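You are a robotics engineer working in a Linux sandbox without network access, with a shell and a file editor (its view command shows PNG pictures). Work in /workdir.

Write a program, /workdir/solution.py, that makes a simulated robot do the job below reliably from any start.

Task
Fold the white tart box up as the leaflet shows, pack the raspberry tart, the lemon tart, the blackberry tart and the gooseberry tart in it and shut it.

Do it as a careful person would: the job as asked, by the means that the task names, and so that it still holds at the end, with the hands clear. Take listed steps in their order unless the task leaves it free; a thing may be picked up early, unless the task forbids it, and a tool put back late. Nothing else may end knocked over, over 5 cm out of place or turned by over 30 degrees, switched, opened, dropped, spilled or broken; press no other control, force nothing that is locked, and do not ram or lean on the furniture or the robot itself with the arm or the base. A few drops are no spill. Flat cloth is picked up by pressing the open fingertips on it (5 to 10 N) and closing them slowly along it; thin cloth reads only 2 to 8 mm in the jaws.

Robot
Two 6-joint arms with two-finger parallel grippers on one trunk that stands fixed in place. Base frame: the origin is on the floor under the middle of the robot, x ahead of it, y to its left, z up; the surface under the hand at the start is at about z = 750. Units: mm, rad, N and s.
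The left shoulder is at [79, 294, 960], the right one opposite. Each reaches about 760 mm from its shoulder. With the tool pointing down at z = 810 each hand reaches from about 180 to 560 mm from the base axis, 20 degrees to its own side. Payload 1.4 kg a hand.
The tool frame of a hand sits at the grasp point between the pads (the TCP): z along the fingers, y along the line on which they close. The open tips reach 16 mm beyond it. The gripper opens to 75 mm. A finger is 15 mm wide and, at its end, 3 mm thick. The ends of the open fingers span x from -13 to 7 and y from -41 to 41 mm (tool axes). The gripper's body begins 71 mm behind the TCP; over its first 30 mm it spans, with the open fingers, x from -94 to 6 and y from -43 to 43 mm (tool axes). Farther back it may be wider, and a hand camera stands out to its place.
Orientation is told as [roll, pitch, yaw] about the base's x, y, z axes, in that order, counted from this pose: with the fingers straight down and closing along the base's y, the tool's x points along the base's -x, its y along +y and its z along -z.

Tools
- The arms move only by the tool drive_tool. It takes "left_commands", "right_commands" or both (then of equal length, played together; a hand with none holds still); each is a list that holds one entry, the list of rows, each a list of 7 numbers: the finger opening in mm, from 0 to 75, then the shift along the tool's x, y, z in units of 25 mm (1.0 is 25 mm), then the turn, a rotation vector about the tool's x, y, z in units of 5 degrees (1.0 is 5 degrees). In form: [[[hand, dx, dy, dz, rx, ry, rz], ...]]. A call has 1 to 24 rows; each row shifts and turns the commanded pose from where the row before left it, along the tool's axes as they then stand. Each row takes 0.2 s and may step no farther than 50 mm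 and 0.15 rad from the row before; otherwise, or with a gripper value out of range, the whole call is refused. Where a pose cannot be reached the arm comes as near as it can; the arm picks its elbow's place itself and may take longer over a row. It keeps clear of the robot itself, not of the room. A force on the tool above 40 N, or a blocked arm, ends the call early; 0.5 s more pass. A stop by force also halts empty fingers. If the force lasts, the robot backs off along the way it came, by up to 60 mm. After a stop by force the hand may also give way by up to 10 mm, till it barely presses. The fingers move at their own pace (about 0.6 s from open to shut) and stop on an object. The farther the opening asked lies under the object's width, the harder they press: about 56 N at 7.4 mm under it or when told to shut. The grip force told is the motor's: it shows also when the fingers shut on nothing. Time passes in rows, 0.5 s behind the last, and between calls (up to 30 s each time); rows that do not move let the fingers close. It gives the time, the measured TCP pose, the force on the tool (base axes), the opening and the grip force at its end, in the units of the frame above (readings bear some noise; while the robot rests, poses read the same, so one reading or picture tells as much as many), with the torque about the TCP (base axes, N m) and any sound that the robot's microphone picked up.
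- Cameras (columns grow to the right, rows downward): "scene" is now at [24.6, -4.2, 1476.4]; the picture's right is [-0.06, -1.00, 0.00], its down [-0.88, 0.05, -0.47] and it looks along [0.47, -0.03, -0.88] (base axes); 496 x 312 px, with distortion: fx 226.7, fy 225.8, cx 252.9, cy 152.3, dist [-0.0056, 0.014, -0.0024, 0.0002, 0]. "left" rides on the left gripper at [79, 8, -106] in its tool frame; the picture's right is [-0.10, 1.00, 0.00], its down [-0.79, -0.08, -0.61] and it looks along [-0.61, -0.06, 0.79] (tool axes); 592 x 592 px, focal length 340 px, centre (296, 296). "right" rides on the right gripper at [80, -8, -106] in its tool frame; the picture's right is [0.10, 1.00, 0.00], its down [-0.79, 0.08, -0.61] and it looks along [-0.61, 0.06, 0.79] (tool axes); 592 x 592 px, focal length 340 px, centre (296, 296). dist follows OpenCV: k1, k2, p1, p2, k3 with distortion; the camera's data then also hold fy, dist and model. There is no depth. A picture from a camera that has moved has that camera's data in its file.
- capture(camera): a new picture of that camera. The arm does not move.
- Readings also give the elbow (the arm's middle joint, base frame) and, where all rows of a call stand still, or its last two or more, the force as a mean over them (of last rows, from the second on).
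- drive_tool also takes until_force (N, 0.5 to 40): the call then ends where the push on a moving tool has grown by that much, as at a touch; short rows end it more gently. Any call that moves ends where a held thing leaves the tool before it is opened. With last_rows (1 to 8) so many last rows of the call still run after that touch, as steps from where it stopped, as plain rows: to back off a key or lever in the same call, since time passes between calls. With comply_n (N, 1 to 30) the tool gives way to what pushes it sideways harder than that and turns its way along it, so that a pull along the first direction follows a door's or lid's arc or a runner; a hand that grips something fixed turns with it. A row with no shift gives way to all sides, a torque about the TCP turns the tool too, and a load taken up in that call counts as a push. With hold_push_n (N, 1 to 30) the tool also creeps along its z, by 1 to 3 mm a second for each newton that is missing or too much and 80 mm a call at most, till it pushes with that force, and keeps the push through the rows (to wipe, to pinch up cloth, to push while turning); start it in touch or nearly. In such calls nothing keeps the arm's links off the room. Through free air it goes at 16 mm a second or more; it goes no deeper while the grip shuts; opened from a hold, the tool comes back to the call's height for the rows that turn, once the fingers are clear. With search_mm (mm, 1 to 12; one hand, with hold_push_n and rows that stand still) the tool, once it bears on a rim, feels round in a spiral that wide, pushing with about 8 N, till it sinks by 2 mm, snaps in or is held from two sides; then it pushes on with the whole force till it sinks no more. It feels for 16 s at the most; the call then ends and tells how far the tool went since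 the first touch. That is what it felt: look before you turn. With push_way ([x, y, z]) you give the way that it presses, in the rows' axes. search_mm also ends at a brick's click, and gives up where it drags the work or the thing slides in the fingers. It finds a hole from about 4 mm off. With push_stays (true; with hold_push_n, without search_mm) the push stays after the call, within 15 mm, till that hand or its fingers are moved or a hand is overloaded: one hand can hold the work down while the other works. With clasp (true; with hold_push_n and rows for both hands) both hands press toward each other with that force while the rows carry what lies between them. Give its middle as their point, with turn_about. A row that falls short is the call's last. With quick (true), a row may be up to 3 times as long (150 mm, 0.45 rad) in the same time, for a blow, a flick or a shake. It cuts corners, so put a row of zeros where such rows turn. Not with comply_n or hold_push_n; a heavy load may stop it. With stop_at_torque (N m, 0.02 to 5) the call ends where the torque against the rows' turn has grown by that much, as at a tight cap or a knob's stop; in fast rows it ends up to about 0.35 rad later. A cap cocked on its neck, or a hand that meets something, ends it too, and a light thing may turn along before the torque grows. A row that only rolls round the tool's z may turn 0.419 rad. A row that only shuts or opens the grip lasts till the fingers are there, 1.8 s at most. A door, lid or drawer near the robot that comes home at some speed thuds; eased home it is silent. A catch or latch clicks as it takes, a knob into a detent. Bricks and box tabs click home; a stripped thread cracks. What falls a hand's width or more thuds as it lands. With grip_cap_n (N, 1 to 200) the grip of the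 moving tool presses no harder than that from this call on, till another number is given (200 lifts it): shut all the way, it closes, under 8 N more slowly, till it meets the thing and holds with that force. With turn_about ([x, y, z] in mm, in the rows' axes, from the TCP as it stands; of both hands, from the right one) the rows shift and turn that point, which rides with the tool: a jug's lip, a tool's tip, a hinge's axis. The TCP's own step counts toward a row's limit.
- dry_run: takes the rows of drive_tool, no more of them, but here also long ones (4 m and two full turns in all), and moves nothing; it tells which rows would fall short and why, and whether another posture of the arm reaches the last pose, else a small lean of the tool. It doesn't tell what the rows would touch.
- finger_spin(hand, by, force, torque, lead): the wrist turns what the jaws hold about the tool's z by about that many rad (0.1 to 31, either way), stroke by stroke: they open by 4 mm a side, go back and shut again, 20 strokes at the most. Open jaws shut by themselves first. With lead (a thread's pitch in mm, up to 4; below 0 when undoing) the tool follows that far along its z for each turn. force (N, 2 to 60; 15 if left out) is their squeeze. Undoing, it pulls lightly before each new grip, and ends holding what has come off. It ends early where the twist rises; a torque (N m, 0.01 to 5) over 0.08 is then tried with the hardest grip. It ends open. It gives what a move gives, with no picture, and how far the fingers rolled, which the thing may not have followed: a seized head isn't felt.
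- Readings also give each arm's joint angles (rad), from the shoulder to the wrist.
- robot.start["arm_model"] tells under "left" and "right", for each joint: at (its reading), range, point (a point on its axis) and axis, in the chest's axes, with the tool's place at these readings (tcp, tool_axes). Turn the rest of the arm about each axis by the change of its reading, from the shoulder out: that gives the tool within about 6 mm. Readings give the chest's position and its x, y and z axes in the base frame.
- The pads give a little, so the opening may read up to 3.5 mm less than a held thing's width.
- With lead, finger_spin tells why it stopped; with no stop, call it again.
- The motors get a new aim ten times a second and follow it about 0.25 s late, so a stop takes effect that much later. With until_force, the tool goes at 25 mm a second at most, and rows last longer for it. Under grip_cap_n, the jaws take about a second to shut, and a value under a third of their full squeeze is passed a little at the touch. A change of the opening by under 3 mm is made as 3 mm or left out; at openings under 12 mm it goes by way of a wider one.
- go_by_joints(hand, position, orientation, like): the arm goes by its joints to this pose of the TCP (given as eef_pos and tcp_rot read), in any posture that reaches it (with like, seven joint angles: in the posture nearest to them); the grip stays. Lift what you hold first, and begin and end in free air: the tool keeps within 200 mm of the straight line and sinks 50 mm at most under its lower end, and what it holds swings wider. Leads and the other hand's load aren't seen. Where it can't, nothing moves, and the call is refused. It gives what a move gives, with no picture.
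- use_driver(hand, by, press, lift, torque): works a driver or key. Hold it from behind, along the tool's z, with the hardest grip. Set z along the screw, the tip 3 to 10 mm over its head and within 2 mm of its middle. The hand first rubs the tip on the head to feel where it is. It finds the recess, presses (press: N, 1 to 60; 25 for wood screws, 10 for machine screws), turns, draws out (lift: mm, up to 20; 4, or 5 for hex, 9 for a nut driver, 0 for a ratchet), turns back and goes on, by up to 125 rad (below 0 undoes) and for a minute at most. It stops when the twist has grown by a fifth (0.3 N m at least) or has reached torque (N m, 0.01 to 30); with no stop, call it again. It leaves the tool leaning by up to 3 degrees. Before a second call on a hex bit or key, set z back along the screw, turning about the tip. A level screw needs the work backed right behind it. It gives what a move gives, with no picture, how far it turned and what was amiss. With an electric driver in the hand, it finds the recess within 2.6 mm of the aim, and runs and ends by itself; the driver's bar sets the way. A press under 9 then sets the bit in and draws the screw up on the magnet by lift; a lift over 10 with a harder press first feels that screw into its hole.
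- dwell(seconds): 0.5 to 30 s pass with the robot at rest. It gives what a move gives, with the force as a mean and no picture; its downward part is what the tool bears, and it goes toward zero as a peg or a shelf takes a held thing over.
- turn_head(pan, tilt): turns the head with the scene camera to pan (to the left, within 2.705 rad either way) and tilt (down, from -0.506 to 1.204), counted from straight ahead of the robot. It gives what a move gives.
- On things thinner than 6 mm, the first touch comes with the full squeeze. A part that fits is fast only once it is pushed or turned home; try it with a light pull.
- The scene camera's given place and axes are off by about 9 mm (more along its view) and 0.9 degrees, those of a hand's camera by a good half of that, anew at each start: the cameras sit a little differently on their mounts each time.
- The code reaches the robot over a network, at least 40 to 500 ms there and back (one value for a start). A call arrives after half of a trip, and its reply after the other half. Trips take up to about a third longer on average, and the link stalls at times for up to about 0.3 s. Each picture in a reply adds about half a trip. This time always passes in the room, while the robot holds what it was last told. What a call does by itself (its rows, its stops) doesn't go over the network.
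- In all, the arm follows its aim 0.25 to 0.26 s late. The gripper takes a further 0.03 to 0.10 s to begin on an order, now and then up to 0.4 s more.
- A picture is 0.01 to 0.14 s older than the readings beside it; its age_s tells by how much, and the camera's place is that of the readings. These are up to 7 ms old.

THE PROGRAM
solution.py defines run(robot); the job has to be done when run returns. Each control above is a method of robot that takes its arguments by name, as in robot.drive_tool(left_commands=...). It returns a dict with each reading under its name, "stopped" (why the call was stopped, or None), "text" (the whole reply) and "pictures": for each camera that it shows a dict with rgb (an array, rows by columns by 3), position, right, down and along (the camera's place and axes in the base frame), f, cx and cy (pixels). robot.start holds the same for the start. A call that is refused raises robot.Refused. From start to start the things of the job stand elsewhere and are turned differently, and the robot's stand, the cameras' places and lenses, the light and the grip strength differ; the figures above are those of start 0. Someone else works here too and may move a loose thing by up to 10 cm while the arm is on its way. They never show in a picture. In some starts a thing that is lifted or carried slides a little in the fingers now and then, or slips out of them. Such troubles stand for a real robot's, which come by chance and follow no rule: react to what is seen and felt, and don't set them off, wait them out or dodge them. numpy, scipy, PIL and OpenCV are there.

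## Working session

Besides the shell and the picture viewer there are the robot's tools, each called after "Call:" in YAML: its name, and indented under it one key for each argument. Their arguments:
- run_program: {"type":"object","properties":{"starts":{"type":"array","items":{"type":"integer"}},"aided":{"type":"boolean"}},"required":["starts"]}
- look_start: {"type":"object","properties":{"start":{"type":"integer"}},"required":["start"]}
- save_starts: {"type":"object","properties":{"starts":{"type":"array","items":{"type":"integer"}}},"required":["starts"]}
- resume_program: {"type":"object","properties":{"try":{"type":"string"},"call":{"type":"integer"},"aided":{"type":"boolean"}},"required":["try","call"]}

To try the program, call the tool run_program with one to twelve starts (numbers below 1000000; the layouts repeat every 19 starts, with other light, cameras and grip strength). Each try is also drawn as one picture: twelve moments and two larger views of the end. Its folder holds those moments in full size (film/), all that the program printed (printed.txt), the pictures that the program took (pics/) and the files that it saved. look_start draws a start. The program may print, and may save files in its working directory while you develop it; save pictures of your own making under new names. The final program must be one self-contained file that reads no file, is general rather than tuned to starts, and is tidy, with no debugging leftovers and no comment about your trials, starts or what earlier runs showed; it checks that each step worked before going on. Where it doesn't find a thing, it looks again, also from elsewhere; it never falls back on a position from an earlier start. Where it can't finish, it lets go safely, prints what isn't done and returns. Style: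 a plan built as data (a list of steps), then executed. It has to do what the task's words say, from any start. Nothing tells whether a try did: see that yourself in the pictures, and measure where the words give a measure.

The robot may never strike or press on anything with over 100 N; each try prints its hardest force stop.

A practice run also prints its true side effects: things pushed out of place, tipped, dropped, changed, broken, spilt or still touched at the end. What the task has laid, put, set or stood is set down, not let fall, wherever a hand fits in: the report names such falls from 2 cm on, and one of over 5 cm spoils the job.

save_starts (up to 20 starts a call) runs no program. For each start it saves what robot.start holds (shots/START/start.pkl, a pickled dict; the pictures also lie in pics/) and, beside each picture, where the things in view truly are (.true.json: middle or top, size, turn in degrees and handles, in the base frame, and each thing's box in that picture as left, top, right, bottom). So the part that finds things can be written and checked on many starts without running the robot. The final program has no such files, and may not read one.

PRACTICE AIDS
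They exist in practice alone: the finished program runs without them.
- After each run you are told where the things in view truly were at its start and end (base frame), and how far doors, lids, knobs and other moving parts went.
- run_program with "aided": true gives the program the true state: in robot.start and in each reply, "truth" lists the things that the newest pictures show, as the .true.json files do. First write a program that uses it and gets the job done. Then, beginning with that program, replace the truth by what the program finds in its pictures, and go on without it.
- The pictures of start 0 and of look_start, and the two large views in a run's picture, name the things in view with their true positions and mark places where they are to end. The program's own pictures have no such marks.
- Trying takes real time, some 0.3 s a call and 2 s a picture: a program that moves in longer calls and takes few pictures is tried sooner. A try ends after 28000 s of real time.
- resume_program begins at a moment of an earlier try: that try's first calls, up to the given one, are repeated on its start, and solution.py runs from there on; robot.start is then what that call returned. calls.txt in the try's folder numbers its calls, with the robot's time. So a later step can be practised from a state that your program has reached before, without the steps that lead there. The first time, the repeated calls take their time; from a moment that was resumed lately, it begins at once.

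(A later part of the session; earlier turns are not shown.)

```bash
cd /workdir; cat fin/8_steps*
```

```text
# ---------------------------------------------------------------- getting ready


def find_tarts(rig, view):
    """Finds the baking sheet and the tarts that are not packed yet in the head's picture."""
    discs = [disc for disc in find_discs(view, np.array([420, 0]), 450, TABLE + RIM, 0.26)
             if rig.room.depth[rig.room.cells(disc.middle)] > -20]

    def tarts_round(middle):
        near = [disc for disc in discs if np.linalg.norm(disc.middle - middle) < 85]
        return sum(max((likeness(disc, name) for disc in near), default=0) for name in FILLINGS)

    if rig.sheet is None:
        if not discs:
            raise Trouble("there are no tarts to be seen")
        middles = [(one.middle + other.middle) / 2 for one, other in product(discs, discs)]
        rig.sheet, rig.tarts = rig.room.find_sheet(view, Frame(*max(middles, key=tarts_round)[:2], 0)), {}
    seen = name_tarts(discs, dict.fromkeys(FILLINGS, rig.sheet.origin) | rig.all_tarts())
    rig.tarts |= {name: middle for name, middle in seen.items() if name not in rig.packed}
    rig.sort_things()


def find_things(rig):
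    """Finds the flat blank, the table and the tarts."""
    rig.park(*HANDS)
    for pan, swing in ((-0.1, 60), (-0.35, 180), (0.15, 180)):
        rig.call("turn_head", pan=pan, tilt=1.1)
        rig.room = rig.eye = rig.sheet = None
        with suppress(Trouble):
            find_tarts(rig, rig.survey(reach=260, swing=swing))
            if len(rig.tarts) == len(FILLINGS):
                return
    raise Trouble("the blank and the four tarts are not all to be seen")


def viewpoints(rig, hand):
    """Six poses, all turned differently, from which a hand's camera sees the flat blank."""
    chance, foot = np.random.default_rng(1 + rig.attempt), rig.box.local(rig.arms[hand].chain.points[0])
    for spin in np.linspace(-80, 80, 6):
        options = []
        for x, y, lean, pitch, roll, slant, far in chance.uniform((-70, -170, 0, -10, -20, 17, 190),
                                                                 (70, 150, 25, 15, 20, 40, 320), (60, 7)):
            facing = np.degrees(np.arctan2(y - foot[1], x - foot[0]))
            rotation = attitude(facing, lean) @ DOWN @ about(EZ, spin) @ about(EX, roll) @ attitude(0, pitch)
            tip = np.array([x, y, 0]) - rotation @ (far * np.array([-sin(slant), 0, cos(slant)]) + CAMERA)
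            if tip[2] > 55:
                options.append(Option(hand, far / 100, [Pose(tip, rotation, 75)]))
        best = options[(np.minimum(rig.comfort([rig.box], options, 35)[0], 30) - [one.cost for one in options]).argmax()]
        yield best.poses[0]


def see_blank(view, box, shape):
    """Fits the flat blank in a picture whose camera may lean by some degrees more than it is read."""
    (eye, axes), fits = view.pose, []
    for lean, way in [(0, 0), *product([4], (0, 180, 60, 240, 120, 300))]:
        view.pose, view.spread = (eye, about((cos(way), sin(way), 0), lean) @ axes), np.repeat([0.05, 12.0], 3)
        fit = align(view, box, shape, 70, 14)
        view.pose, view.spread = fit.pose, np.repeat([0.1, 30.0], 3)
        fits.append(Fit(view, fit.box, shape, [0.01] * 3).refine(6, 4, 2, 2))
        if fits[-1].share > 0.93 and fits[-1].length > 300:
            break
    return max(fits, key=Fit.support)


def calibrate(rig):
    """Learns where the hands and cameras truly are, from pictures of the flat blank."""
    rig.eye = None
    rig.survey()
    guess = rig.box
    for hand in HANDS[::-1]:
        arm, pictures = rig.arms[hand], []
        arm.sightings, tints = [], []
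        for pose in viewpoints(rig, hand):
            rig.travel(hand, pose)
            view = rig.view(hand)
            pictures.append(view.rgb)
            fit = see_blank(view, guess, rig.shape)
            if fit.share > 0.75 and fit.length > 250:
                arm.add_sighting(arm.joints(rig.reply), fit)
                tints.append((view.wood, view.white))
        pixels = find_finger_tips(pictures)
        arm.tips = None if pixels is None else ((view.focal, view.centre), pixels, rig.width(hand))
        rig.park(hand)
        if len(arm.sightings) < 3:
            raise Trouble(f"the {hand} hand has seen too little of the blank")
        rig.tints[hand] = np.median(tints, 0)
    view = rig.survey()
    if rig.box.distance(guess) > 8:
        raise Trouble("the blank has moved")
    rig.box = fit_errors(list(rig.arms.values()), guess)
    view.spread = np.repeat([0.02, 12.0], 3)
    rig.eye = Fit(view, rig.box, rig.shape, [0.01] * 3).refine(30, 20, 12, 7, 4, 4).pose
    find_tarts(rig, rig.survey(reach=10, swing=2))


# ---------------------------------------------------------------- the sides


class Pinch:
    """A hand over a flat side wall, with one finger on the base and the other beyond the wall's edge."""

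    def __init__(self, grip):
        panel = PANELS[grip.name]
        self.grip, self.out, self.axis, self.length = grip, panel.out, panel.axis, panel.length
        self.hinge = panel.hinge + panel.axis * grip.along + EZ * CARD / 2
        self.rotation = grip.on(Shape({grip.name: 90})).rotation

    def pose(self, inside, roll, width, height=0, press=0, jaws=None):
        """The inner tip stands so far inside the crease, and the hand is rolled about it."""
        tilt = about(self.axis, roll)
        return Pose(self.hinge - inside * self.out + height * EZ + tilt @ self.out * width / 2, tilt @ self.rotation,
                    width if jaws is None else jaws, -press * EZ)

    def span(self, inside, angle, overlap, length=None):
        """Roll and opening for the wall at this angle, with its edge (or a point nearer) so far up the outer finger."""
        x, z = np.array([cos(angle), sin(angle)]) * (length or self.length) + (inside, 0)
        width = np.sqrt(x * x + z * z - overlap * overlap)
        return np.degrees(np.arctan2(z, x) - np.arctan2(overlap, width)), width

    def biting(self, angle, overlap, width=None, out=0):
        """The upright hand with the wall's edge so far up its outer finger."""
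        width = overlap / np.tan(np.radians(angle)) + CARD / sin(angle) if width is None else width
        edge = self.hinge + self.out * (self.length * cos(angle) + CARD / 2 * sin(angle))
        return Pose(edge + self.out * (out - width / 2) + EZ * (self.length * sin(angle) - CARD - overlap), self.rotation, width)


def pinch_options(rig, sides):
    options = []
    for side in sides:
        for grip in grips(side, (-45, -22, 0, 22, 45), (-12, 0, 12)):
            pinch = Pinch(grip)
            poses = [pinch.pose(20, 0, 75, 30), pinch.pose(20, -2, 75), pinch.pose(14, 34, 58),
                     grip.around(Shape({side: 50}), Shape({side: 90}), 50).back(45)]
            if min(rig.shape.but({side: 0}).gap(pose.balls()[8:], family(side)) for pose in poses) > 3:
                cost = abs(grip.along) / 10 + abs(grip.lean) / 2
                options += [Option(hand, cost + (hand == "left") * 2, poses, pinch) for hand in HANDS]
    return options


def nick(rig, hand, pinch, angle):
    """Pinches a wall by its edge and rolls the hand, so that the crease keeps a first bend."""
    flat, press = angle < 5, 14
    roll, overlap, squeeze = (-2.2, 0, 13) if flat else (-0.5, pinch.length * sin(angle) + 0.5, 8)
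    top = 38 + 1.2 * angle
    rig.go(hand, pinch.pose(20, roll, 75, 6), speed=6, rest=2)
    rig.glance(hand, 12, 3)
    rig.go(hand, pinch.pose(20, roll, 75, 5), rest=1)
    rig.settle(hand)
    rig.go(hand, pinch.pose(20, roll, 75), pinch.pose(20, roll, 75, press=press), speed=3, rest=2)
    press += np.clip(0.6 * (22 - rig.reply[hand + "_contact_force"][2]), -4, 6)
    closing = [pinch.pose(20 + flat * (width - 75) / 4, roll, width, press=press) for width in (72, 69, *range(68, 59, -1))]
    rig.go(hand, *closing[:2], speed=99, cap=200)
    rig.go(hand, *(pose.but(width=0) for pose in closing[2:]), speed=99, rest=2, cap=squeeze)
    width = rig.width(hand)
    inside = width - pinch.length * cos(angle)
    if inside > 5:
        path = [pinch.pose(inside, early, width, 0, press, 0) for early in np.arange(roll, 3, 0.6)]
        path += [pinch.pose(inside, *pinch.span(inside, now, overlap), 0, press, 0) for now in np.arange(angle + 6, top + 1, 2)]
        rig.go(hand, *path, speed=99, rest=20)
        roll = pinch.span(inside, top, overlap)[0]
    inside = max(inside, 5)
    opening = np.linspace(rig.width(hand), 75, 5)[1:]
    rig.go(hand, *(pinch.pose(inside, roll, width, press=8) for width in opening), speed=99, cap=200)
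    rig.go(hand, pinch.pose(inside, roll, 75), pinch.pose(inside, roll, 75, 8), pinch.pose(inside, 0, 75, 8),
           pinch.pose(20, 0, 75, 30), spin=5)
    rig.shape = rig.shape.but({pinch.grip.name: rest_after(top)})


def bite(rig, hand, pinch, angle):
    """Shuts the upright jaws on a wall that stands up a little, which draws it upright between them."""
    overlap, grip = min(pinch.length * sin(angle) - 4, 14), pinch.grip
    width = pinch.biting(angle, overlap).width
    rig.go(hand, pinch.biting(angle, overlap, 75, 10), speed=5, rest=1)
    rig.go(hand, pinch.biting(angle, overlap, width + 6, 3), speed=4, rest=2, cap=200)
    path = [pinch.biting(now, overlap) for now in (angle, angle, *np.arange(angle, 88.1, 2))]
    rig.go(hand, *(pose.but(width=(pose.width - 12) * (pose.width > 24)) for pose in path), speed=99)
    rig.pause(4)
    rig.shape = rig.shape.but({grip.name: 50 if rig.width(hand) > 1 else angle})
    let_side_go(rig, hand, Grip(grip.name, grip.along, pinch.length - overlap, grip.lean, grip.flip))


def raise_side(rig, sides):
    """Brings the handiest of these side walls a stage further up."""
    options = pinch_options(rig, sides)
    if max(rig.shape[side] for side in SIDES) > 35:
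        ground = np.r_[ON_TABLE * [1, 0.8, 1], [PANELS[sides[0]].out * 150]]
        arrange(rig, [options], (385, -225, -10), ground=ground)
    for i, option in enumerate(options):
        pinch = option.detail
        depth = rig.room.depth[rig.room.cells(rig.box.world(pinch.hinge + 57 * pinch.out))]
        options[i] = option._replace(cost=option.cost + 2 * max(0, 5 - depth) - rig.shape[pinch.grip.name])
    hand, _, poses, pinch = choose(rig, options)
    side = pinch.grip.name
    rig.park(OTHER[hand])
    rig.travel(hand, poses[0])
    rig.sight(hand)
    (bite if rig.shape[side] > 14.5 else nick)(rig, hand, pinch, rig.shape[side])
    rig.inspect({side: (0, 64)})


def fold_side(rig, side):
    """Folds a side wall far over, so that it springs back upright."""
    stages = [rig.shape.but({side: angle}) for angle in (90, 120, 150, 88)]
    options = grip_options(rig.shape, grips(side, (-45, -20, 0, 20, 45), range(-40, 41, 10), 28), stages, 56)
    option = take_side_to(rig, options, (385, -230, -10) if side == "far side" else (360, -215, -20))
    hand, grip = option.hand, option.detail[0]
    lead(rig, hand, grip, stages[0], stages[2], 4, press=4)
    rig.pause(8)
    lead(rig, hand, grip, stages[2], stages[3], 7, press=2)
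    leave(rig, hand, grip.on(stages[3]))
    rig.shape = rig.shape.but({side: 87} | dict.fromkeys(family(side)[1:], -14))
    rig.inspect({side: (44, 100)})


def stand_sides(rig, count):
    """Works on the side walls until so many of them stand."""
    for _ in range(10):
        low = sorted((side for side in SIDES if rig.shape[side] < 80), key=lambda side: -rig.shape[side])
        if len(low) <= len(SIDES) - count:
            return
        if rig.shape[low[0]] > 35:
            fold_side(rig, low[0])
        else:
            raise_side(rig, low)
    raise Trouble("the side wall does not stay up")


def ear_options(rig, ear):
    """Holds on an ear from above. Where the fingers widen toward the crease, they keep farther from it."""
    side, up = PANELS[ear].parent, PANELS[ear].axis @ PANELS[PANELS[ear].parent].out
    top, depth, lean = (140, 35, 90) if "front" in ear else (149, 39, 80)
    stages = [rig.shape.but({side: 90, ear: angle}) for angle in (max(0, rig.shape[ear]), 45, 90, top, rest_after(top))]
    holds = [Grip(ear, 8 * up, 33, 90 * up, up), Grip(ear, 8 * up, depth, lean * up, -up)]
    return grip_options(rig.shape, holds, stages, 50)


def fold_ears(rig, ears):
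    """Turns the ears in while the left hand keeps the blank from spinning."""
    ears, pins, hint = [ear for ear in ears if rig.shape[ear] < 60], [], (390, -260, 0)
    for x, heading, lean, roll in product((-55, 0, 55), range(45, 151, 15), (30, 45, 53), (90, 270)):
        spot = Pose((x, 174, 4.5), about(EZ, heading) @ about(EY, lean) @ attitude(roll))
        pins.append(Option("left", abs(x) / 30 + (lean > 50), [spot.but(shift=40 * EZ), spot]))
    holds = [ear_options(rig, ear) for ear in ears]
    helpers = [beside(rig, pins, choose(rig, options, [Frame(*hint)]), place=Frame(*hint)) for options in holds]
    arrange(rig, holds + helpers, hint)
    pinned = None
    for ear in ears:
        option = choose(rig, ear_options(rig, ear))
        grip, stages = option.detail
        spot = choose(rig, beside(rig, [one._replace(cost=-6) if one.poses is pinned else one for one in pins], option))
        if spot.poses is not pinned:
            rig.park("right")
            unpin(rig, "left")
            pin(rig, spot, 8)
            pinned = spot.poses
        take(rig, option)
        lead(rig, "right", grip, stages[0], stages[3], 5.5)
        rig.pause(7)
        lead(rig, "right", grip, stages[3], stages[4], 6)
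        leave(rig, "right", grip.on(stages[4]), 30)
        rig.shape = rig.shape.but({ear: stages[4][ear]})
    unpin(rig, "left")
    rig.inspect(dict.fromkeys(ears, (50, 100)))


# ---------------------------------------------------------------- the front and back walls

HEMMED = dict.fromkeys(("front wall", "far front ear", "near front ear", *SIDES), 89.5) | {"wall top": 81, "inner wall": 99}


def tipping(first, wall, top):
    """The hand's way as it tips the box. It bears down only once it is over the wall, lest the box turn in the jaws."""
    panel, poses = PANELS[wall], []
    for share in np.linspace(0, 1, top // 5 + 1):
        tilt = about(panel.axis, -top * share)
        lift, press = np.interp(share, (0, 0.1, 0.55, 0.8), (0, 7, 7, 0)), np.interp(share, (0.7, 0.95), (0, 6))
        poses.append(Pose(panel.hinge + tilt @ (first.tip - panel.hinge) + lift * EZ, tilt @ first.rotation, 0, -press * EZ))
    return poses


def tip_box(rig, wall, top, side_angle, rest, hint):
    """Creases a wall by tipping the box onto it against the table."""
    options, lying = [], Shape({name: rig.shape[name] for name in family("lid")[1:]})
    for option in side_options(rig, ["near side"], range(-50, 51, 5)):
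        grip = option.detail[0]
        path = tipping(grip.on(rig.shape.but({"near side": side_angle})), wall, top)
        lever = (PANELS[wall].hinge - path[0].tip) @ PANELS[wall].out
        if lever < 75 and lying.gap(path[-1].balls()) > 4:
            options.append(Option(option.hand, option.cost + (lever - 45) / 4,
< truncated lines 290-594 >
...middle=disc.middle + offset)
             for disc in find_discs(view, rig.box.world(near) - offset, 130, TABLE + RIM - offset[2], 0.35)]
    return {name: rig.box.local(middle) for name, middle in name_tarts(discs, rig.all_tarts()).items()}


def follow_tart(rig, hand, name):
    """Looks at a tart from above; says how far it is from where it was thought to be."""
    middle = rig.box.local(rig.tarts[name])
    seen = spot_tarts(rig, hand, middle).get(name)
    if seen is None:
        raise Trouble(f"the {name} tart is not where it should be")
    rig.tarts[name] = rig.box.world(seen)
    if np.abs(seen[:2] - SLOTS[name]).max() < 16:
        rig.packed[name] = seen
    return (seen - middle) * [1, 1, 0]


def holds_tart(rig, hand):
    return rig.width(hand) < 55 and (rig.width(hand) > TART_JAWS + 1.5 or rig.reply[hand + "_gripper_force"] > 1)


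def make_ready(rig):
    """Slides the box to where the tarts can be set in and, if one place serves for both, the lid be shut."""
    find_tarts(rig, rig.survey())
    demands = [place_options(rig, name, pick_options(rig, name)) for name in FILLINGS if name not in rig.packed]
    demands = [options for options in demands if options]
    place = best_place(rig, demands + lid_demands(rig), SHUTTING_PLACE, 0.03, BASE)
    if min(rig.worth([place], options).max() for options in demands) < 5:
        place = best_place(rig, demands, SHUTTING_PLACE, 0.02, BASE)
    bring(rig, place)


def pack(rig, name):
    """Takes a tart gently by its rim and sets it in its place in the box."""
    rig.tarts[name] = rig.all_tarts()[name]
    rig.packed.pop(name, None)
    find_tarts(rig, rig.survey())
    rig.inspect({})
    hand, _, _, (pick, place) = best_route(rig, name)
    rig.park(OTHER[hand])
    rig.travel(hand, pick.but(shift=(OVER_WALL + 15) * EZ))
    for height, most in ((50, 25), (24, 12)):
        shift = follow_tart(rig, hand, name)
        if name in rig.packed:
            return
        if np.linalg.norm(shift) > most:
            raise Trouble(f"the {name} tart has moved")
        pick = pick.but(shift=shift)
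        rig.go(hand, pick.but(shift=height * EZ), speed=10, rest=1)
    rig.settle(hand, within=3)
    rig.go(hand, pick, speed=6, rest=1)
    rig.go(hand, pick.but(width=pick.width - 6), rest=1, cap=TART_GRIP)
    rig.go(hand, pick.but(width=TART_JAWS), rest=14)
    if not holds_tart(rig, hand):
        raise Trouble(f"the {name} tart is not in the jaws")
    carry_tart(rig, hand, name, pick, place)
    follow_tart(rig, hand, name)
    if name not in rig.packed:
        raise Trouble(f"the {name} tart is not in its place")


def carry_tart(rig, hand, name, pick, place):
    """Takes the tart in the jaws to the box; if that goes wrong while it is still held, it is put back."""
    arm, way, box = rig.arms[hand], route(pick, place), rig.box
    arm.holding = True
    try:
        rig.go(hand, way[0], speed=7)
        rig.go(hand, *way, speed=16, spin=5, rest=1)
        if not rig.glance(hand):
            lookout = choose(rig, [Option(hand, -rise / 3, [pose.but(shift=rise * EZ)])
                                   for pose in way[:-4:-1] for rise in (20, 55)]).poses[0]
            rig.go(hand, lookout, speed=12, rest=1)
            rig.sight(hand, 110, 25)
            rig.go(hand, lookout, way[-1], speed=12)
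        set_down(rig, hand, place)
    except Trouble:
        rig.pause(2)
        if arm.holding and holds_tart(rig, hand):
            way = [pose.seen_from(rig.box, box) for pose in way]
            reached = np.argmin([np.linalg.norm(pose.tip - rig.goal(hand).tip) for pose in way])
            rig.go(hand, *way[reached::-1], speed=16, spin=5)
            set_down(rig, hand, pick.seen_from(rig.box, box))
        raise
    finally:
        rig.tarts[name] = rig.box.world(np.r_[rig.goal(hand).tip[:2], RIM])


def set_down(rig, hand, pose):
    """Lowers the tart in the jaws to this pose, lets it go and rises."""
    held = pose.but(width=TART_JAWS)
    rig.go(hand, held.but(shift=(rig.goal(hand).tip[2] - pose.tip[2]) * EZ), held.but(shift=30 * EZ), speed=8, rest=1)
    rig.settle(hand, within=4)
    rig.go(hand, held.but(shift=8 * EZ), speed=6)
    rig.arms[hand].holding = False
    rig.go(hand, held, speed=3, rest=2)
    rig.go(hand, pose.but(width=62), rest=8)
    rig.go(hand, pose.but(width=62, shift=(OVER_WALL + 15) * EZ), speed=10, rest=1, cap=200)


def check_tarts(rig):
    """Looks into the box once more; a tart that is not seen in its place is seen to."""
    rig.inspect({})
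    lookouts = [Option(hand, lean / 10, [at_tart(np.zeros(2), yaw, lean, 75).but(shift=130 * EZ)])
                for hand, yaw, lean in product(HANDS, range(0, 360, 30), TART_LEANS)]
    hand, _, (pose,), _ = choose(rig, [option for option in lookouts if rig.shape.gap(option.poses[0].balls()) > 25])
    rig.park(OTHER[hand])
    rig.travel(hand, pose)
    seen = spot_tarts(rig, hand, np.zeros(3))
    for name in FILLINGS:
        if name not in seen or np.abs(seen[name][:2] - SLOTS[name]).max() > 20:
            pack(rig, name)


# ---------------------------------------------------------------- the lid


def slanted(slope, sideways, yaw):
    """A hand whose fingers point down and by slope toward the box's front."""
    return about(EX, slope) @ about(EY, -sideways) @ attitude(yaw)


def lid_options(rig):
    """Ways for a finger tip to raise the lid from behind and bring it over until the wings are between the sides.

    Each row has the angles of the back wall and the lid, how far from its crease the lid is pushed, and the way gone.
    """
    wall, lid = rig.shape["back wall"], max(rig.shape["lid"], 0)
    rows = [(wall - 8, 0, 152, 0), (wall + 10, 3, 160, 0.1), (65, 8, 160, 0.3), (90, 12, 152, 0.5), (91, 30, 130, 0.6),
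            (91, 48, 104, 0.7), (91, 62, 90, 0.8)]
    stages = [with_lid(rig.shape, np.clip(back, wall - 8, 91), max(over, lid)) for back, over, _, _ in rows]
    options = []
    for yaw, first, middle, sideways in product(range(0, 360, 45), (50, 70), (30, 45, 60), (0, 25, 40, 55)):
        slopes = np.interp([row[3] for row in rows], (0, 0.5, 1), (first, middle, 38))
        poses = [Pose(stage.point("lid", (-20 * gone, PANELS["lid"].hinge[1] - far, -2)), slanted(slope, sideways, yaw))
                 for stage, (_, _, far, gone), slope in zip(stages, rows, slopes)]
        gap = min(stage.gap(pose.but(shift=-4 * stage.places["lid"][0][:, 2]).balls()) for stage, pose in zip(stages, poses))
        if gap > -4:
            options.append(Option("right", (70 - first + abs(45 - middle)) / 10 + max(0, sideways - 40) / 5,
                                  [poses[0].back(50)] + poses))
    return options


def stop_options(rig, hand, spot, slopes, way_in, lids):
    """Ways to stand the finger tips, better apart than together, against a wall and clear of the lid at these angles."""
    options, stages = [], [with_lid(rig.shape, 90, lid, 55) for lid in lids]
    for slope, sideways, yaw in product(slopes, (0, 20, 40), range(0, 360, 45)):
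        apart = yaw % 180 == 90 and not sideways
        pose = Pose(spot, slanted(slope, sideways, yaw), 50 * apart)
        gap = min(stage.gap(pose.balls()[8:]) for stage in stages)
        if gap > 8:
            options.append(Option(hand, max(0, 20 - gap) / 2 + 4 * (not apart) + sideways / 20,
                                  [pose.but(shift=shift) for shift in way_in] + [pose]))
    return options


def tuck_options(rig):
    """Ways for one finger to hold the lid down while the other folds the flap until that lies flat on it, and leads it in.

    Each row has the lid's rise, the hand's roll against it, how far the front tip is past the crease, opening and push.
    """
    rows = ((23, 23, 42, 74, 0), (23, 24, 21, 70, 0), (23, 29, 11, 66, 2), (23, 30, -1, 62, 4), (23, 25, -7, 62, 5),
            (16, 22, -6, 62, 6), (6, 20, -6, 62, 6), (4, 8, 4, 69, 3), (0, -4, 13, 75, 1))
    options = []
    for sideways, yaw in [*product((-15, 0, 15, 30), (0, 180)), (-30, 180), (40, 0), (50, 0)]:
        poses = []
        for rise, roll, past, width, push in rows:
            lid = with_lid(rig.shape, 88, 92 - rise)
            middle = lid.point("lid", (0, PANELS["flap"].hinge[1] - past + width / 2 * cos(roll), width / 2 * sin(roll)))
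            poses.append(Pose(middle, slanted(rise - roll, sideways, yaw), width,
                              push * (lid.places["lid"][0][:, 1] - 0.6 * EZ)))
        above, away = poses[0].but(shift=40 * EZ), poses[-1].but(shift=50 * EZ, push=np.zeros(3))
        options.append(Option("left", abs(sideways) / 7, [above, *poses, away]))
    return options


def lid_demands(rig):
    return [lid_options(rig), tuck_options(rig),
            stop_options(rig, "left", (0, 96, 34), (-57, -54, -45), [(0, 15, 30), (0, 8, 0)], (48, 55, 62)),
            stop_options(rig, "right", (0, -97, 40), (25, 35, 45), [(0, -35, 30), (0, -28, 0)], (78,))]


def with_lid(shape, *angles):
    return shape.but(dict(zip((*HINGES, "flap"), angles)))


def see_lid(rig):
    """Finds how the lid stands: roughly with the head's camera, then from nearby. No tart shows through a lid."""
    def doubt_lid():
        back, lid = (rig.shape[hinge] for hinge in HINGES)
        rig.other_shapes = [with_lid(rig.shape, min(back + more, 90), min(lid + more, 92)) for more in (-12, 12)]

    def merit(fit):
        lid = view.silhouette(fit.box, fit.shape, fit.pose, ["lid"])
        return fit.support() + 0.4 * fit.covering(fit.shape) - 5 * (fillings & lid).sum()

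    doubt_lid()
    rig.park(*HANDS)
    view, loose = rig.view("scene"), min(rig.shape["flap"], 58)
    fillings = opened(view.tone < -0.5, 4)
    untucked = (31, 0), (45, 0), (45, 17), (48, 33), (49, 49), (68, 45), (86, 45), (86, 68)
    guesses = [with_lid(rig.shape, *angles, loose) for angles in untucked]
    guesses += [with_lid(rig.shape, 87, 83, 100), with_lid(rig.shape, 88, 92, 92)]
    box = max((align(view, rig.box, guess, 130, 25) for guess in guesses), key=merit).box
    fit = max((Fit(view, box, guess, [8, 8, 3], dict.fromkeys(HINGES, 5.0)).refine(20, 14, 9, 6, 4, 3) for guess in guesses),
              key=merit)
    rig.box, rig.shape = fit.box, fit.shape
    for name in WINGS if is_tucked(fit.shape) else ():
        inside, outside = (fit.shape.but({name: angle}) for angle in (95, 0))
        rig.shape = rig.shape.but({name: 0 if fit.covering(outside) > fit.covering(inside) + 120 else 95})
    doubt_lid()
    rig.inspect({name: (rig.shape[name] - 16, min(rig.shape[name] + 16, 96)) for name in HINGES})
    rig.other_shapes = []


def lower_lid(rig):
    """Brings the lid over with one hand while the other keeps the box from sliding, and guides the flap in."""
    lids, tucks, fronts, backs = demands = lid_demands(rig)
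    if min(rig.worth([rig.box], options).max() for options in demands) < 5:
        arrange(rig, demands, SHUTTING_PLACE, 0.06, BASE)
    pairs = [(tuck, choose(rig, beside(rig, lids, tuck._replace(poses=tuck.poses[:2]), slice(-1, None)))) for tuck in tucks]
    tuck, lid = max(pairs, key=lambda pair: rig.worth([rig.box], pair).min())
    front, back = choose(rig, beside(rig, fronts, lid)), choose(rig, beside(rig, backs, tuck))
    rig.park("right")
    rig.travel("left", front.poses[0])
    rig.go("left", *front.poses, speed=6, rest=1)
    if rig.lag("left") > 12:
        raise Trouble("the front wall is not where it should be")
    rig.travel("right", lid.poses[0])
    try:
        raise_lid(rig, lid.poses)
        rig.go("left", front.poses[-1].but(shift=(0, 45, 20)))
        rig.travel("left", tuck.poses[0], -1)
        rig.go("left", tuck.poses[1], speed=6, rest=2)
        if rig.lag("left") > 14:
            rig.go("left", tuck.poses[0].but(shift=(0, 50, 0)), speed=12)
            raise Trouble("the lid is not where it should be")
    except Trouble:
        reached = np.argmin([np.linalg.norm(pose.tip - rig.goal("right").tip) for pose in lid.poses])
        rig.go("right", *lid.poses[reached::-1], speed=12, spin=5)
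        rig.shape = with_lid(rig.shape, 43, 25)
        raise
    rig.shape = with_lid(rig.shape, 88, 69)
    rig.go("right", lid.poses[-1].but(shift=(0, -30, 30)))
    rig.travel("right", back.poses[0], -1)
    rig.go("right", *back.poses[1:], speed=8)
    *folding, flat = tuck.poses[2:6]
    rig.go("left", *folding, flat, flat.but(shift=-10 * EY), speed=3, spin=3, rest=3)
    felt = (rig.where("left").tip - flat.tip) * EY
    rig.go("left", *(pose.but(shift=felt) for pose in tuck.poses[5:8]), speed=3, spin=3, rest=3)
    rig.go("left", *(pose.but(shift=felt) for pose in tuck.poses[8:-1]), speed=3, spin=3, rest=6)
    rig.go("right", *back.poses[::-1], speed=8)
    rig.go("left", tuck.poses[-1].but(shift=felt), speed=6)
    rig.shape = with_lid(rig.shape, 88, 92, 92)


def raise_lid(rig, poses):
    """Pushes the lid up and over with the right hand, and feels whether a wing catches."""
    for part in (poses[1:-3], *([pose] for pose in poses[-3:])):
        rig.go("right", *part, speed=8, spin=4, rest=2)
        if rig.lag("right") > 13:
            raise Trouble("a wing has caught on the box")
    rig.shape = with_lid(rig.shape, 90, max(62, rig.shape["lid"]))


def press_lid(rig):
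    """Presses the lid down level with a finger tip."""
    spots = [Pose((0, 58, 51), slanted(slope, sideways, yaw))
             for slope, sideways, yaw in product((0, -20), (0, 20, 40), range(0, 360, 45))]
    hand, _, (above, level), _ = choose(rig, [Option(hand, 30 * (1 + spot.rotation[2, 2]), [spot.but(shift=60 * EZ), spot])
                                              for spot in spots for hand in HANDS])
    rig.park(OTHER[hand])
    rig.travel(hand, above)
    rig.go(hand, level, speed=5, rest=2)
    rig.go(hand, level.but(push=-4 * EZ), rest=12)
    rig.go(hand, level.but(shift=14 * EZ), speed=5)
    rig.go(hand, above)
    rig.shape = with_lid(rig.shape, 88, 92, 92)


def is_tucked(shape):
    return shape["flap"] >= 80 and shape["back wall"] + shape["lid"] > 150


def mend_lid(rig):
    """Bends a wing or the flap again that has given way."""
    rig.inspect(dict.fromkeys(WINGS, (0, 116)))
    for name in WINGS:
        if rig.shape[name] < 85:
            bend_wing(rig, name)
    rig.inspect({"flap": (-20, 84)})
    if rig.shape["flap"] < 36:
        fold_flap(rig, "flap", 96, SHUTTING_PLACE)


def shut_lid(rig):
    """Shuts the lid from wherever it stands, and looks whether it has stayed shut."""
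    if rig.attempt in (1, 3) and sum(rig.shape[hinge] for hinge in HINGES) < 108:
        mend_lid(rig)
    for action in (lower_lid, press_lid)[is_tucked(rig.shape):]:
        action(rig)
        see_lid(rig)
        if not is_tucked(rig.shape):
            raise Trouble("the flap is not inside the front wall")
    if min(rig.shape[name] for name in WINGS) < 45:
        raise Trouble("a wing has stayed outside")
    if sum(rig.shape[hinge] for hinge in HINGES) < 177 - 2 * rig.attempt:
        raise Trouble("the lid does not lie level")
```

```bash
cd /workdir; sed -n 288,600p fin/8_steps.py
```

```text
        if lever < 75 and lying.gap(path[-1].balls()) > 4:
            options.append(Option(option.hand, option.cost + (lever - 45) / 4,
                                  option.poses[:3] + path[3::3] + path[-1:], (grip, path)))
    hand, _, _, (grip, path) = take_side_to(rig, options, hint, 0.04)
    rig.go(hand, path[0], spin=3)
    rig.go(hand, *path[:len(path) // 2], spin=4, speed=10)
    rig.go(hand, *path[len(path) // 2:], spin=4, speed=10)
    rig.pause(8)
    rig.go(hand, *path[::-1], spin=5, speed=15)
    let_side_go(rig, hand, grip)
    rig.shape = rig.shape.but({wall: rest})
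    rig.inspect({wall: (0, 60)})


def on_inner_wall(wall, top, inner, depth):
    """A point on the outside of the inner wall, and the way into it, with the three front creases at these angles."""
    shape = Shape({"front wall": wall, "wall top": top, "inner wall": inner})
    return shape.point("inner wall", (0, PANELS["inner wall"].hinge[1] + depth, 0)), shape.places["inner wall"][0][:, 2]


def hemming(slope):
    """The left hand with its fingers pointing down and by slope toward the box's back."""
    return about(EX, -slope) @ attitude(0, 22)


def softening(wall):
    """The shut fingers raise the front wall, bend the wall top over the ears and draw it back to bend it further."""
    poses = []
    for *place, slope, force, down in (
            (wall - 10, 0, 0, 22, 50, 0, 0), (wall + 8, 1, 1, 24, 50, 1, 0), (68, 3, 3, 28, 50, 2, 0),
            (90, 6, 5, 30, 50, 2, 0), (90, 32, 10, 30, 45, 2, 0), (88, 58, 12, 28, 40, 2, 0), (80, 80, 10, 26, 35, 0, 4),
            (65, 95, 7, 26, 35, 0, 5), (50, 106, 4, 26, 35, 0, 6), (38, 114, 2, 26, 35, 0, 6)):
        spot, inward = on_inner_wall(*place)
        poses.append(Pose(spot - 2 * inward, hemming(slope), 0, force * inward - down * EZ))
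    return [poses[0].but(shift=(0, 35, 60)), poses[0].but(shift=(0, 30, 12))] + poses


def closing():
    """The lower finger stands the front wall up; only then the upper one turns the inner wall down past the ears."""
    def pose(y, z, slope, width, force):
        return Pose((0, y, z) - hemming(slope)[:, 1] * width / 2, hemming(slope), width, -force * EY)

    poses = [pose(*row) for row in ((175, 34, 60, 50, 0), (145, 27, 60, 50, 0), (112, 29, 60, 50, 1), (93, 31, 58, 50, 2))]
    for top, inner, depth, height in ((64, 2, 28, 31), (78, 3, 28, 31), (90, 8, 28, 30), (90, 32, 32, 24), (90, 58, 39, 16)):
        _, inside, above = on_inner_wall(90, top, inner, depth)[0] - (0, 93, height)
        poses.append(pose(93, height, np.degrees(np.arctan2(above, -inside)), np.hypot(inside, above), 1.5))
    return poses


def seat_tabs(rig, pinched):
    """Pinches the double wall. Rolling the jaws one way lifts the tabs over the base, and the other way sinks them."""
    rig.go("left", pinched, speed=2)
    rig.go("left", pinched.but(width=0), rest=4)
    for slope in (4, 12):
        if rig.width("left") > 13:
            rig.go("left", Pose(pinched.tip, hemming(slope)), spin=3, rest=3)
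    doubled = rig.width("left") < 15
    rig.go("left", Pose(pinched.tip, hemming(-6)), spin=3, rest=10)
    for squeeze, lower in ((25, 0), (15, 0), (10, 1), (7, 2), (4, 3)):
        rig.go("left", pinched.but(width=0, shift=-lower * EZ), rest=5, cap=squeeze)
    rig.go("left", pinched.but(width=16, shift=-lower * EZ), rest=2, cap=200)
    rig.go("left", pinched.but(width=60), rest=2)
    rig.go("left", pinched.but(width=60, shift=58 * EZ), speed=12)
    if doubled and rig.clicks < 2:
        top = pinched.but(tip=(0, 88, 51), width=4)
        rig.go("left", top.but(shift=12 * EZ), rest=3)
        rig.go("left", top, *(top.but(push=(0, sideways, -10)) for sideways in (0, 3, -3, 3, 0)), top, speed=4)
    rig.go("left", pinched.but(width=60, shift=83 * EZ), speed=12)


def hem(rig):
    """Turns the wall top and the inner wall over the ears and pinches them down until both tabs click."""
    soften, close = softening(min(rig.shape["front wall"], 50)), closing()
    pinched = Pose((0, 88, 16), hemming(-3), 12)
    work = Option("left", 0, soften + close + [pinched, pinched.but(shift=85 * EZ)])
    spots = [Pose((0, y, CARD), about(EX, lean) @ attitude(yaw))
             for y, yaw, lean in product((-45, -25), range(0, 360, 45), (0, 15, 30))]
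    pins = [Option("right", 40 * (1 + spot.rotation[2, 2]), [spot.but(shift=75 * EZ), spot])
            for spot in spots if rig.shape.gap(spot.balls()[6:], ["base"]) > 10]
    arrange(rig, [[work], pins], (380, -185, -10), 0.08)
    rig.park("left")
    pin(rig, choose(rig, beside(rig, pins, work)), 12)
    if rig.shape["front wall"] > 75:
        rig.travel("left", pinched.but(width=50, shift=60 * EZ))
        rig.go("left", pinched.but(width=50), speed=8, cap=200)
    else:
        if rig.shape["wall top"] < 35:
            rig.travel("left", soften[0])
            rig.go("left", *soften[1:3], speed=8, cap=200)
            rig.go("left", *soften[3:], speed=4)
            rig.pause(7)
            free = soften[-1].but(push=np.zeros(3))
            rig.go("left", free, free.but(shift=(0, 15, 25)), free.but(shift=(0, 45, 40)), speed=6)
            rig.shape = rig.shape.but({"front wall": 44, "wall top": 66})
            rig.go("left", close[0].but(shift=15 * EZ), close[0], speed=12)
        else:
            rig.travel("left", close[0])
        rig.go("left", close[1], speed=8, cap=200)
        rig.go("left", *close[2:4], speed=4)
        rig.go("left", *close[4:], speed=3, spin=3)
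        rig.pause(2)
    rig.shape = rig.shape.but(HEMMED)
    seat_tabs(rig, pinched)
    unpin(rig, "right", 80)
    if rig.clicks < 2:
        raise Trouble("the tabs have not both clicked")
    rig.locked = HEMMED


# ---------------------------------------------------------------- the lid's wings and flap

WINGS = ("near wing", "far wing")
WING_PIN = 45


def raise_back_wall(rig):
    tip_box(rig, "back wall", 90, 90, 30, (380, -100, -10))


def fold_flap(rig, name, top, hint):
    """Takes a wing or the flap by its faces, in the air, and turns it to the angle top."""
    shape, options = rig.shape, []
    toward_flap = np.sign(PANELS[name].axis @ -EY)
    alongs = [toward_flap * along for along in (-30, -5, 20, 40)] if toward_flap else (-45, 0, 45)
    candidates = grips(name, alongs, range(-60, 61, 12), 18)
    for ahead, raised in product((0, 15, 30), (-8, 0, 15, 30)):
        first = shape.but({name: shape[name] + ahead})
        last = shape.but({name: top + 4, "back wall": shape["back wall"] + raised})
        stages = [first, blend(first, last, 0.5), last, shape.but({name: max(rest_after(top) + 3, first[name])})]
        options += grip_options(shape, candidates, stages, 72, ahead / 8 + abs(raised) / 6)
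    arrange(rig, [options], hint, 0.015, BASE)
    option = choose(rig, options)
    grip, stages = option.detail
    rig.park("left")
    take(rig, option)
    lead(rig, "right", grip, stages[0], stages[2], 5)
    rig.pause(8)
    lead(rig, "right", grip, stages[2], stages[3], 7)
    leave(rig, "right", grip.on(stages[3]), 30)
    rig.shape = rig.shape.but({name: rest_after(top)})
    rig.inspect({name: (0, max(rest_after(top), shape[name]) + 14)})


def bend_wing(rig, name):
    """Bends a wing as far as one hold allows; the near one needs two holds."""
    if name == "near wing" and rig.shape[name] < 48:
        fold_flap(rig, name, 116, (410, -170, 12))
    else:
        fold_flap(rig, name, 148, (410, -150, -70))


def laying_flat(shape, pinch):
    """The way of open jaws that come down astride a wing and lay the lid on the table."""
    low, inner_tip, flat = pinch.pose(WING_PIN, 0, 75), pinch.pose(WING_PIN, 0, 0).tip, lid_laid_flat(shape)
    poses = [low.but(shift=blend(shape, flat, share).point("lid", inner_tip) - inner_tip) for share in (0, 0.4, 0.7, 1)]
    return [poses[0].but(shift=62 * EZ), poses[0].but(shift=12 * EZ)] + poses


def pressing(pinch, angle, press=12):
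    """The jaws' way as they fold a wing flat. Its edge keeps sliding toward the finger's tip, or it would lock there."""
    overlaps = (62, 78, 90, 105, 122), (36, 38, 31.5, 23, 16)
    spans = [pinch.span(WING_PIN, now, np.interp(now, *overlaps)) for now in np.linspace(angle, 122, 7)]
    spans += [pinch.span(WING_PIN, now, 0, 26) for now in (137, 149, 161, 172)]
    return [pinch.pose(WING_PIN, max(roll, 3), width, press=press - 3 * (width < 44))
            for roll, width in [(3, 75), (spans[0][0], 75)] + spans]


def rocking_options(rig, grip):
    """Ways to raise the lid by its wing. With the lid flat the box rocks onto its back wall, and it may stay so."""
    standing, options = rig.shape.but({grip.name: 99}), []
    stages = [blend(lid_laid_flat(standing), standing, share) for share in np.linspace(0, 1, 5)]
    for lean in range(-36, 37, 6):
        poses = [Grip(grip.name, grip.along, 10, lean, grip.flip).on(stage) for stage in stages]
        if stages[0].gap(poses[0].but(width=40).balls()[12:], [grip.name]) > 5:
            options.append(Option("right", abs(lean - grip.lean) / 6, poses + [poses[-1].back(55)]))
    return options


def press_wing(rig, name):
    """One finger pins the lid to the table; the other leads the wing nearly flat onto it, so that it stays in."""
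    for least in (48, 70):
        if rig.shape[name] < least:
            bend_wing(rig, name)
    options, flat, angle = [], lid_laid_flat(rig.shape), min(rig.shape[name], 90)
    for grip in grips(name, (-25, 0, 25), range(-24, 25, 12)):
        pinch = Pinch(grip)
        poses = laying_flat(rig.shape, pinch)[:3] + pressing(pinch, angle - 4)
        gap = min(shape.gap(np.array([pose.balls()[12:] for pose in part]), [name]).min()
                  for shape, part in ((rig.shape, poses[:3]), (flat, poses[3:])))
        if gap > 3:
            options.append(Option("right", abs(grip.along) / 12 + abs(grip.lean) / 6 + max(0, 12 - gap) / 2, poses, pinch))
    hint, ground = (400, -110, -10), np.r_[BASE, [PANELS[name].hinge * [0.8, 1.1, 0]]]
    rocks = rocking_options(rig, choose(rig, options, [Frame(*hint)]).detail.grip)
    arrange(rig, [options, rocks], hint, 0.01, ground)
    hand, _, poses, pinch = choose(rig, options)
    rocking = choose(rig, rocking_options(rig, pinch.grip)).poses
    rig.park(OTHER[hand])
    rig.travel(hand, poses[0])
    down = laying_flat(rig.expect_box(hand), pinch)
    rig.go(hand, *down[:2], speed=10, rest=1, cap=200)
    rig.settle(hand)
    low, unsure = down[-1].but(shift=6 * EZ), {}
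    with suppress(Trouble):
        rig.go(hand, *down[2:-1], low.but(shift=6 * EZ), speed=8)
        free = rig.miss(hand)[2]
        rig.go(hand, down[-1], pressing(pinch, angle, 5)[0], speed=3, rest=2)
        higher = np.clip(rig.miss(hand)[2] - free - 1, -2, 7)
        path = [pose.but(shift=higher * EZ) for pose in pressing(pinch, angle - 4)]
        rig.go(hand, *path, speed=2, spin=2)
        rig.pause(7)
        angle, unsure = 97, {name: (0, 116)}
        rig.go(hand, *path[:0:-1], speed=4, spin=5)
    rig.go(hand, low, speed=4, spin=5)
    rig.go(hand, rocking[0].but(width=40), speed=8, spin=5)
    rig.go(hand, rocking[0].but(width=20), rocking[0], rest=3)
    rig.go(hand, *rocking[1:-1], speed=8, spin=4)
    leave(rig, hand, rocking[-2])
    rig.shape = rig.shape.but({name: angle - 1})
    rig.inspect(unsure)


# ---------------------------------------------------------------- the tarts

SLOTS = {"raspberry": (34, -36), "lemon": (-34, -36), "blackberry": (34, 32), "gooseberry": (-34, 32)}
TART_LEANS = (0, 10, 20, 28, 36)
TART_GRIP, TART_JAWS = 2.5, 43  # The jaws stop at this force, and in any case at this opening.
OVER_WALL, SHUTTING_PLACE = 67, (410, -130, 0)


def at_tart(middle, yaw, lean, width):
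    """The fingers on both sides of a tart's rim."""
    rotation = attitude(yaw, lean)
    return Pose(np.r_[middle[:2], RIM] + rotation @ [3, 0, 10], rotation, width)


def tart_options(rig, middle, others, width):
    """Ways to stand round a tart, clear of the card and of the other tarts; the details are the leans."""
    choices = list(product(range(0, 360, 15), TART_LEANS))
    poses = [at_tart(middle, yaw, lean, width) for yaw, lean in choices]
    balls = np.array([pose.balls() for pose in poses])
    gaps = np.minimum(rig.shape.gap(balls + [0, 0, 5, 0]), rig.shape.gap(balls + [0, 0, 25, 0]))
    for other in others:
        beside_it = np.maximum(np.linalg.norm(balls[..., :2] - other[:2], axis=-1) - TART_RADIUS, 0)
        gaps = np.minimum(gaps, (np.hypot(beside_it, np.maximum(balls[..., 2] - RIM - 2, 0)) - balls[..., 3]).min(-1))
    return [Option(hand, max(0, 9 - gap) + lean / 10, [pose.but(shift=OVER_WALL * EZ), pose], lean)
            for (_, lean), pose, gap in zip(choices, poses, gaps) for hand in HANDS if gap > -1]


def pick_options(rig, name):
    """Ways to take a tart where it is, each with all that speaks against it."""
    tarts = {other: rig.box.local(middle) for other, middle in rig.all_tarts().items()}
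    middle = tarts.pop(name)
    options = tart_options(rig, middle, tarts.values(), 74) or tart_options(rig, middle, tarts.values(), 62)
    if not options:
        raise Trouble(f"there is no room round the {name} tart")
    outward = middle - rig.box.local(rig.sheet.origin)
    outward /= np.linalg.norm(outward[:2])
    high = rig.comfort([rig.box], [option._replace(poses=option.poses[:1]) for option in options], 5)[0]
    comfort = np.minimum(high, rig.comfort([rig.box], options, -30)[0])
    return [option._replace(cost=option.cost + AT_EASE - min(room, AT_EASE)
                            + 6 * abs(np.prod(outward @ option.poses[1].rotation @ [[0, 1], [1, 0], [0, 0]])))
            for option, room in zip(options, comfort)]


def place_options(rig, name, picks):
    """Ways to set a tart in its place, each burdened with the best way to take it with that hand and lean."""
    others = [rig.packed.get(other, np.r_[SLOTS[other], RIM]) for other in SLOTS
              if other in rig.packed or list(SLOTS).index(other) < list(SLOTS).index(name)]
    shifts = plan_grid((0, 0), 8, 2, RIM).reshape(-1, 3)
    spots = shifts + np.r_[SLOTS[name], 0]
    crowding = sum(np.maximum(0, 66 - np.linalg.norm(spots - other, axis=1)) ** 2 for other in others)
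    spot = spots[(crowding + 0.4 * (shifts ** 2).sum(1)).argmin()]
    burden = {(option.hand, option.detail): option.cost for option in sorted(picks, key=lambda option: -option.cost)}
    return [option._replace(cost=option.cost + burden[option.hand, option.detail])
            for option in tart_options(rig, spot, others, 62) if burden.get((option.hand, option.detail), np.inf) < 30]


def route(pick, place):
    """The way of a tart: low over the table, and just over the wall near the box."""
    poses = [pick.toward(place, share) for share in np.linspace(0, 1, 12)]
    return [pose.but(width=TART_JAWS, shift=EZ * np.interp(np.abs(pose.tip[:2]).max(), (140, 180), (OVER_WALL, 34)))
            for pose in poses]


def best_route(rig, name):
    picks = pick_options(rig, name)
    places = place_options(rig, name, picks)
    if not places:
        raise Trouble(f"the {name} tart is out of reach")
    options = []
    for i in np.argsort(-rig.worth([rig.box], places)[0])[:12]:
        place = places[i]
        alike = sorted((pick for pick in picks if (pick.hand, pick.detail) == (place.hand, place.detail)),
                       key=lambda pick: pick.cost)[:8]
        for pick in alike:
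            way = route(pick.poses[1], place.poses[1])
            turning = np.linalg.norm(rotvec(way[0].rotation.T @ way[-1].rotation))
            gap = rig.shape.gap(np.array([pose.but(width=55).balls() for pose in way])).min()
            options.append(Option(place.hand, place.cost + pick.cost - alike[0].cost + turning + 2 * max(0, 12 - gap),
                                  way + place.poses[1:], (pick.poses[1], place.poses[1])))
    return options[rig.worth([rig.box], options, -20)[0].argmax()]


def spot_tarts(rig, hand, near):
    """The tarts that a hand's camera sees about this point, in the box frame as that hand has it."""
    view, offset = rig.view(hand), rig.arms[hand].offset
    discs = [disc._replace(middle=disc.middle + offset)
             for disc in find_discs(view, rig.box.world(near) - offset, 130, TABLE + RIM - offset[2], 0.35)]
    return {name: rig.box.local(middle) for name, middle in name_tarts(discs, rig.all_tarts()).items()}


def follow_tart(rig, hand, name):
    """Looks at a tart from above; says how far it is from where it was thought to be."""
```

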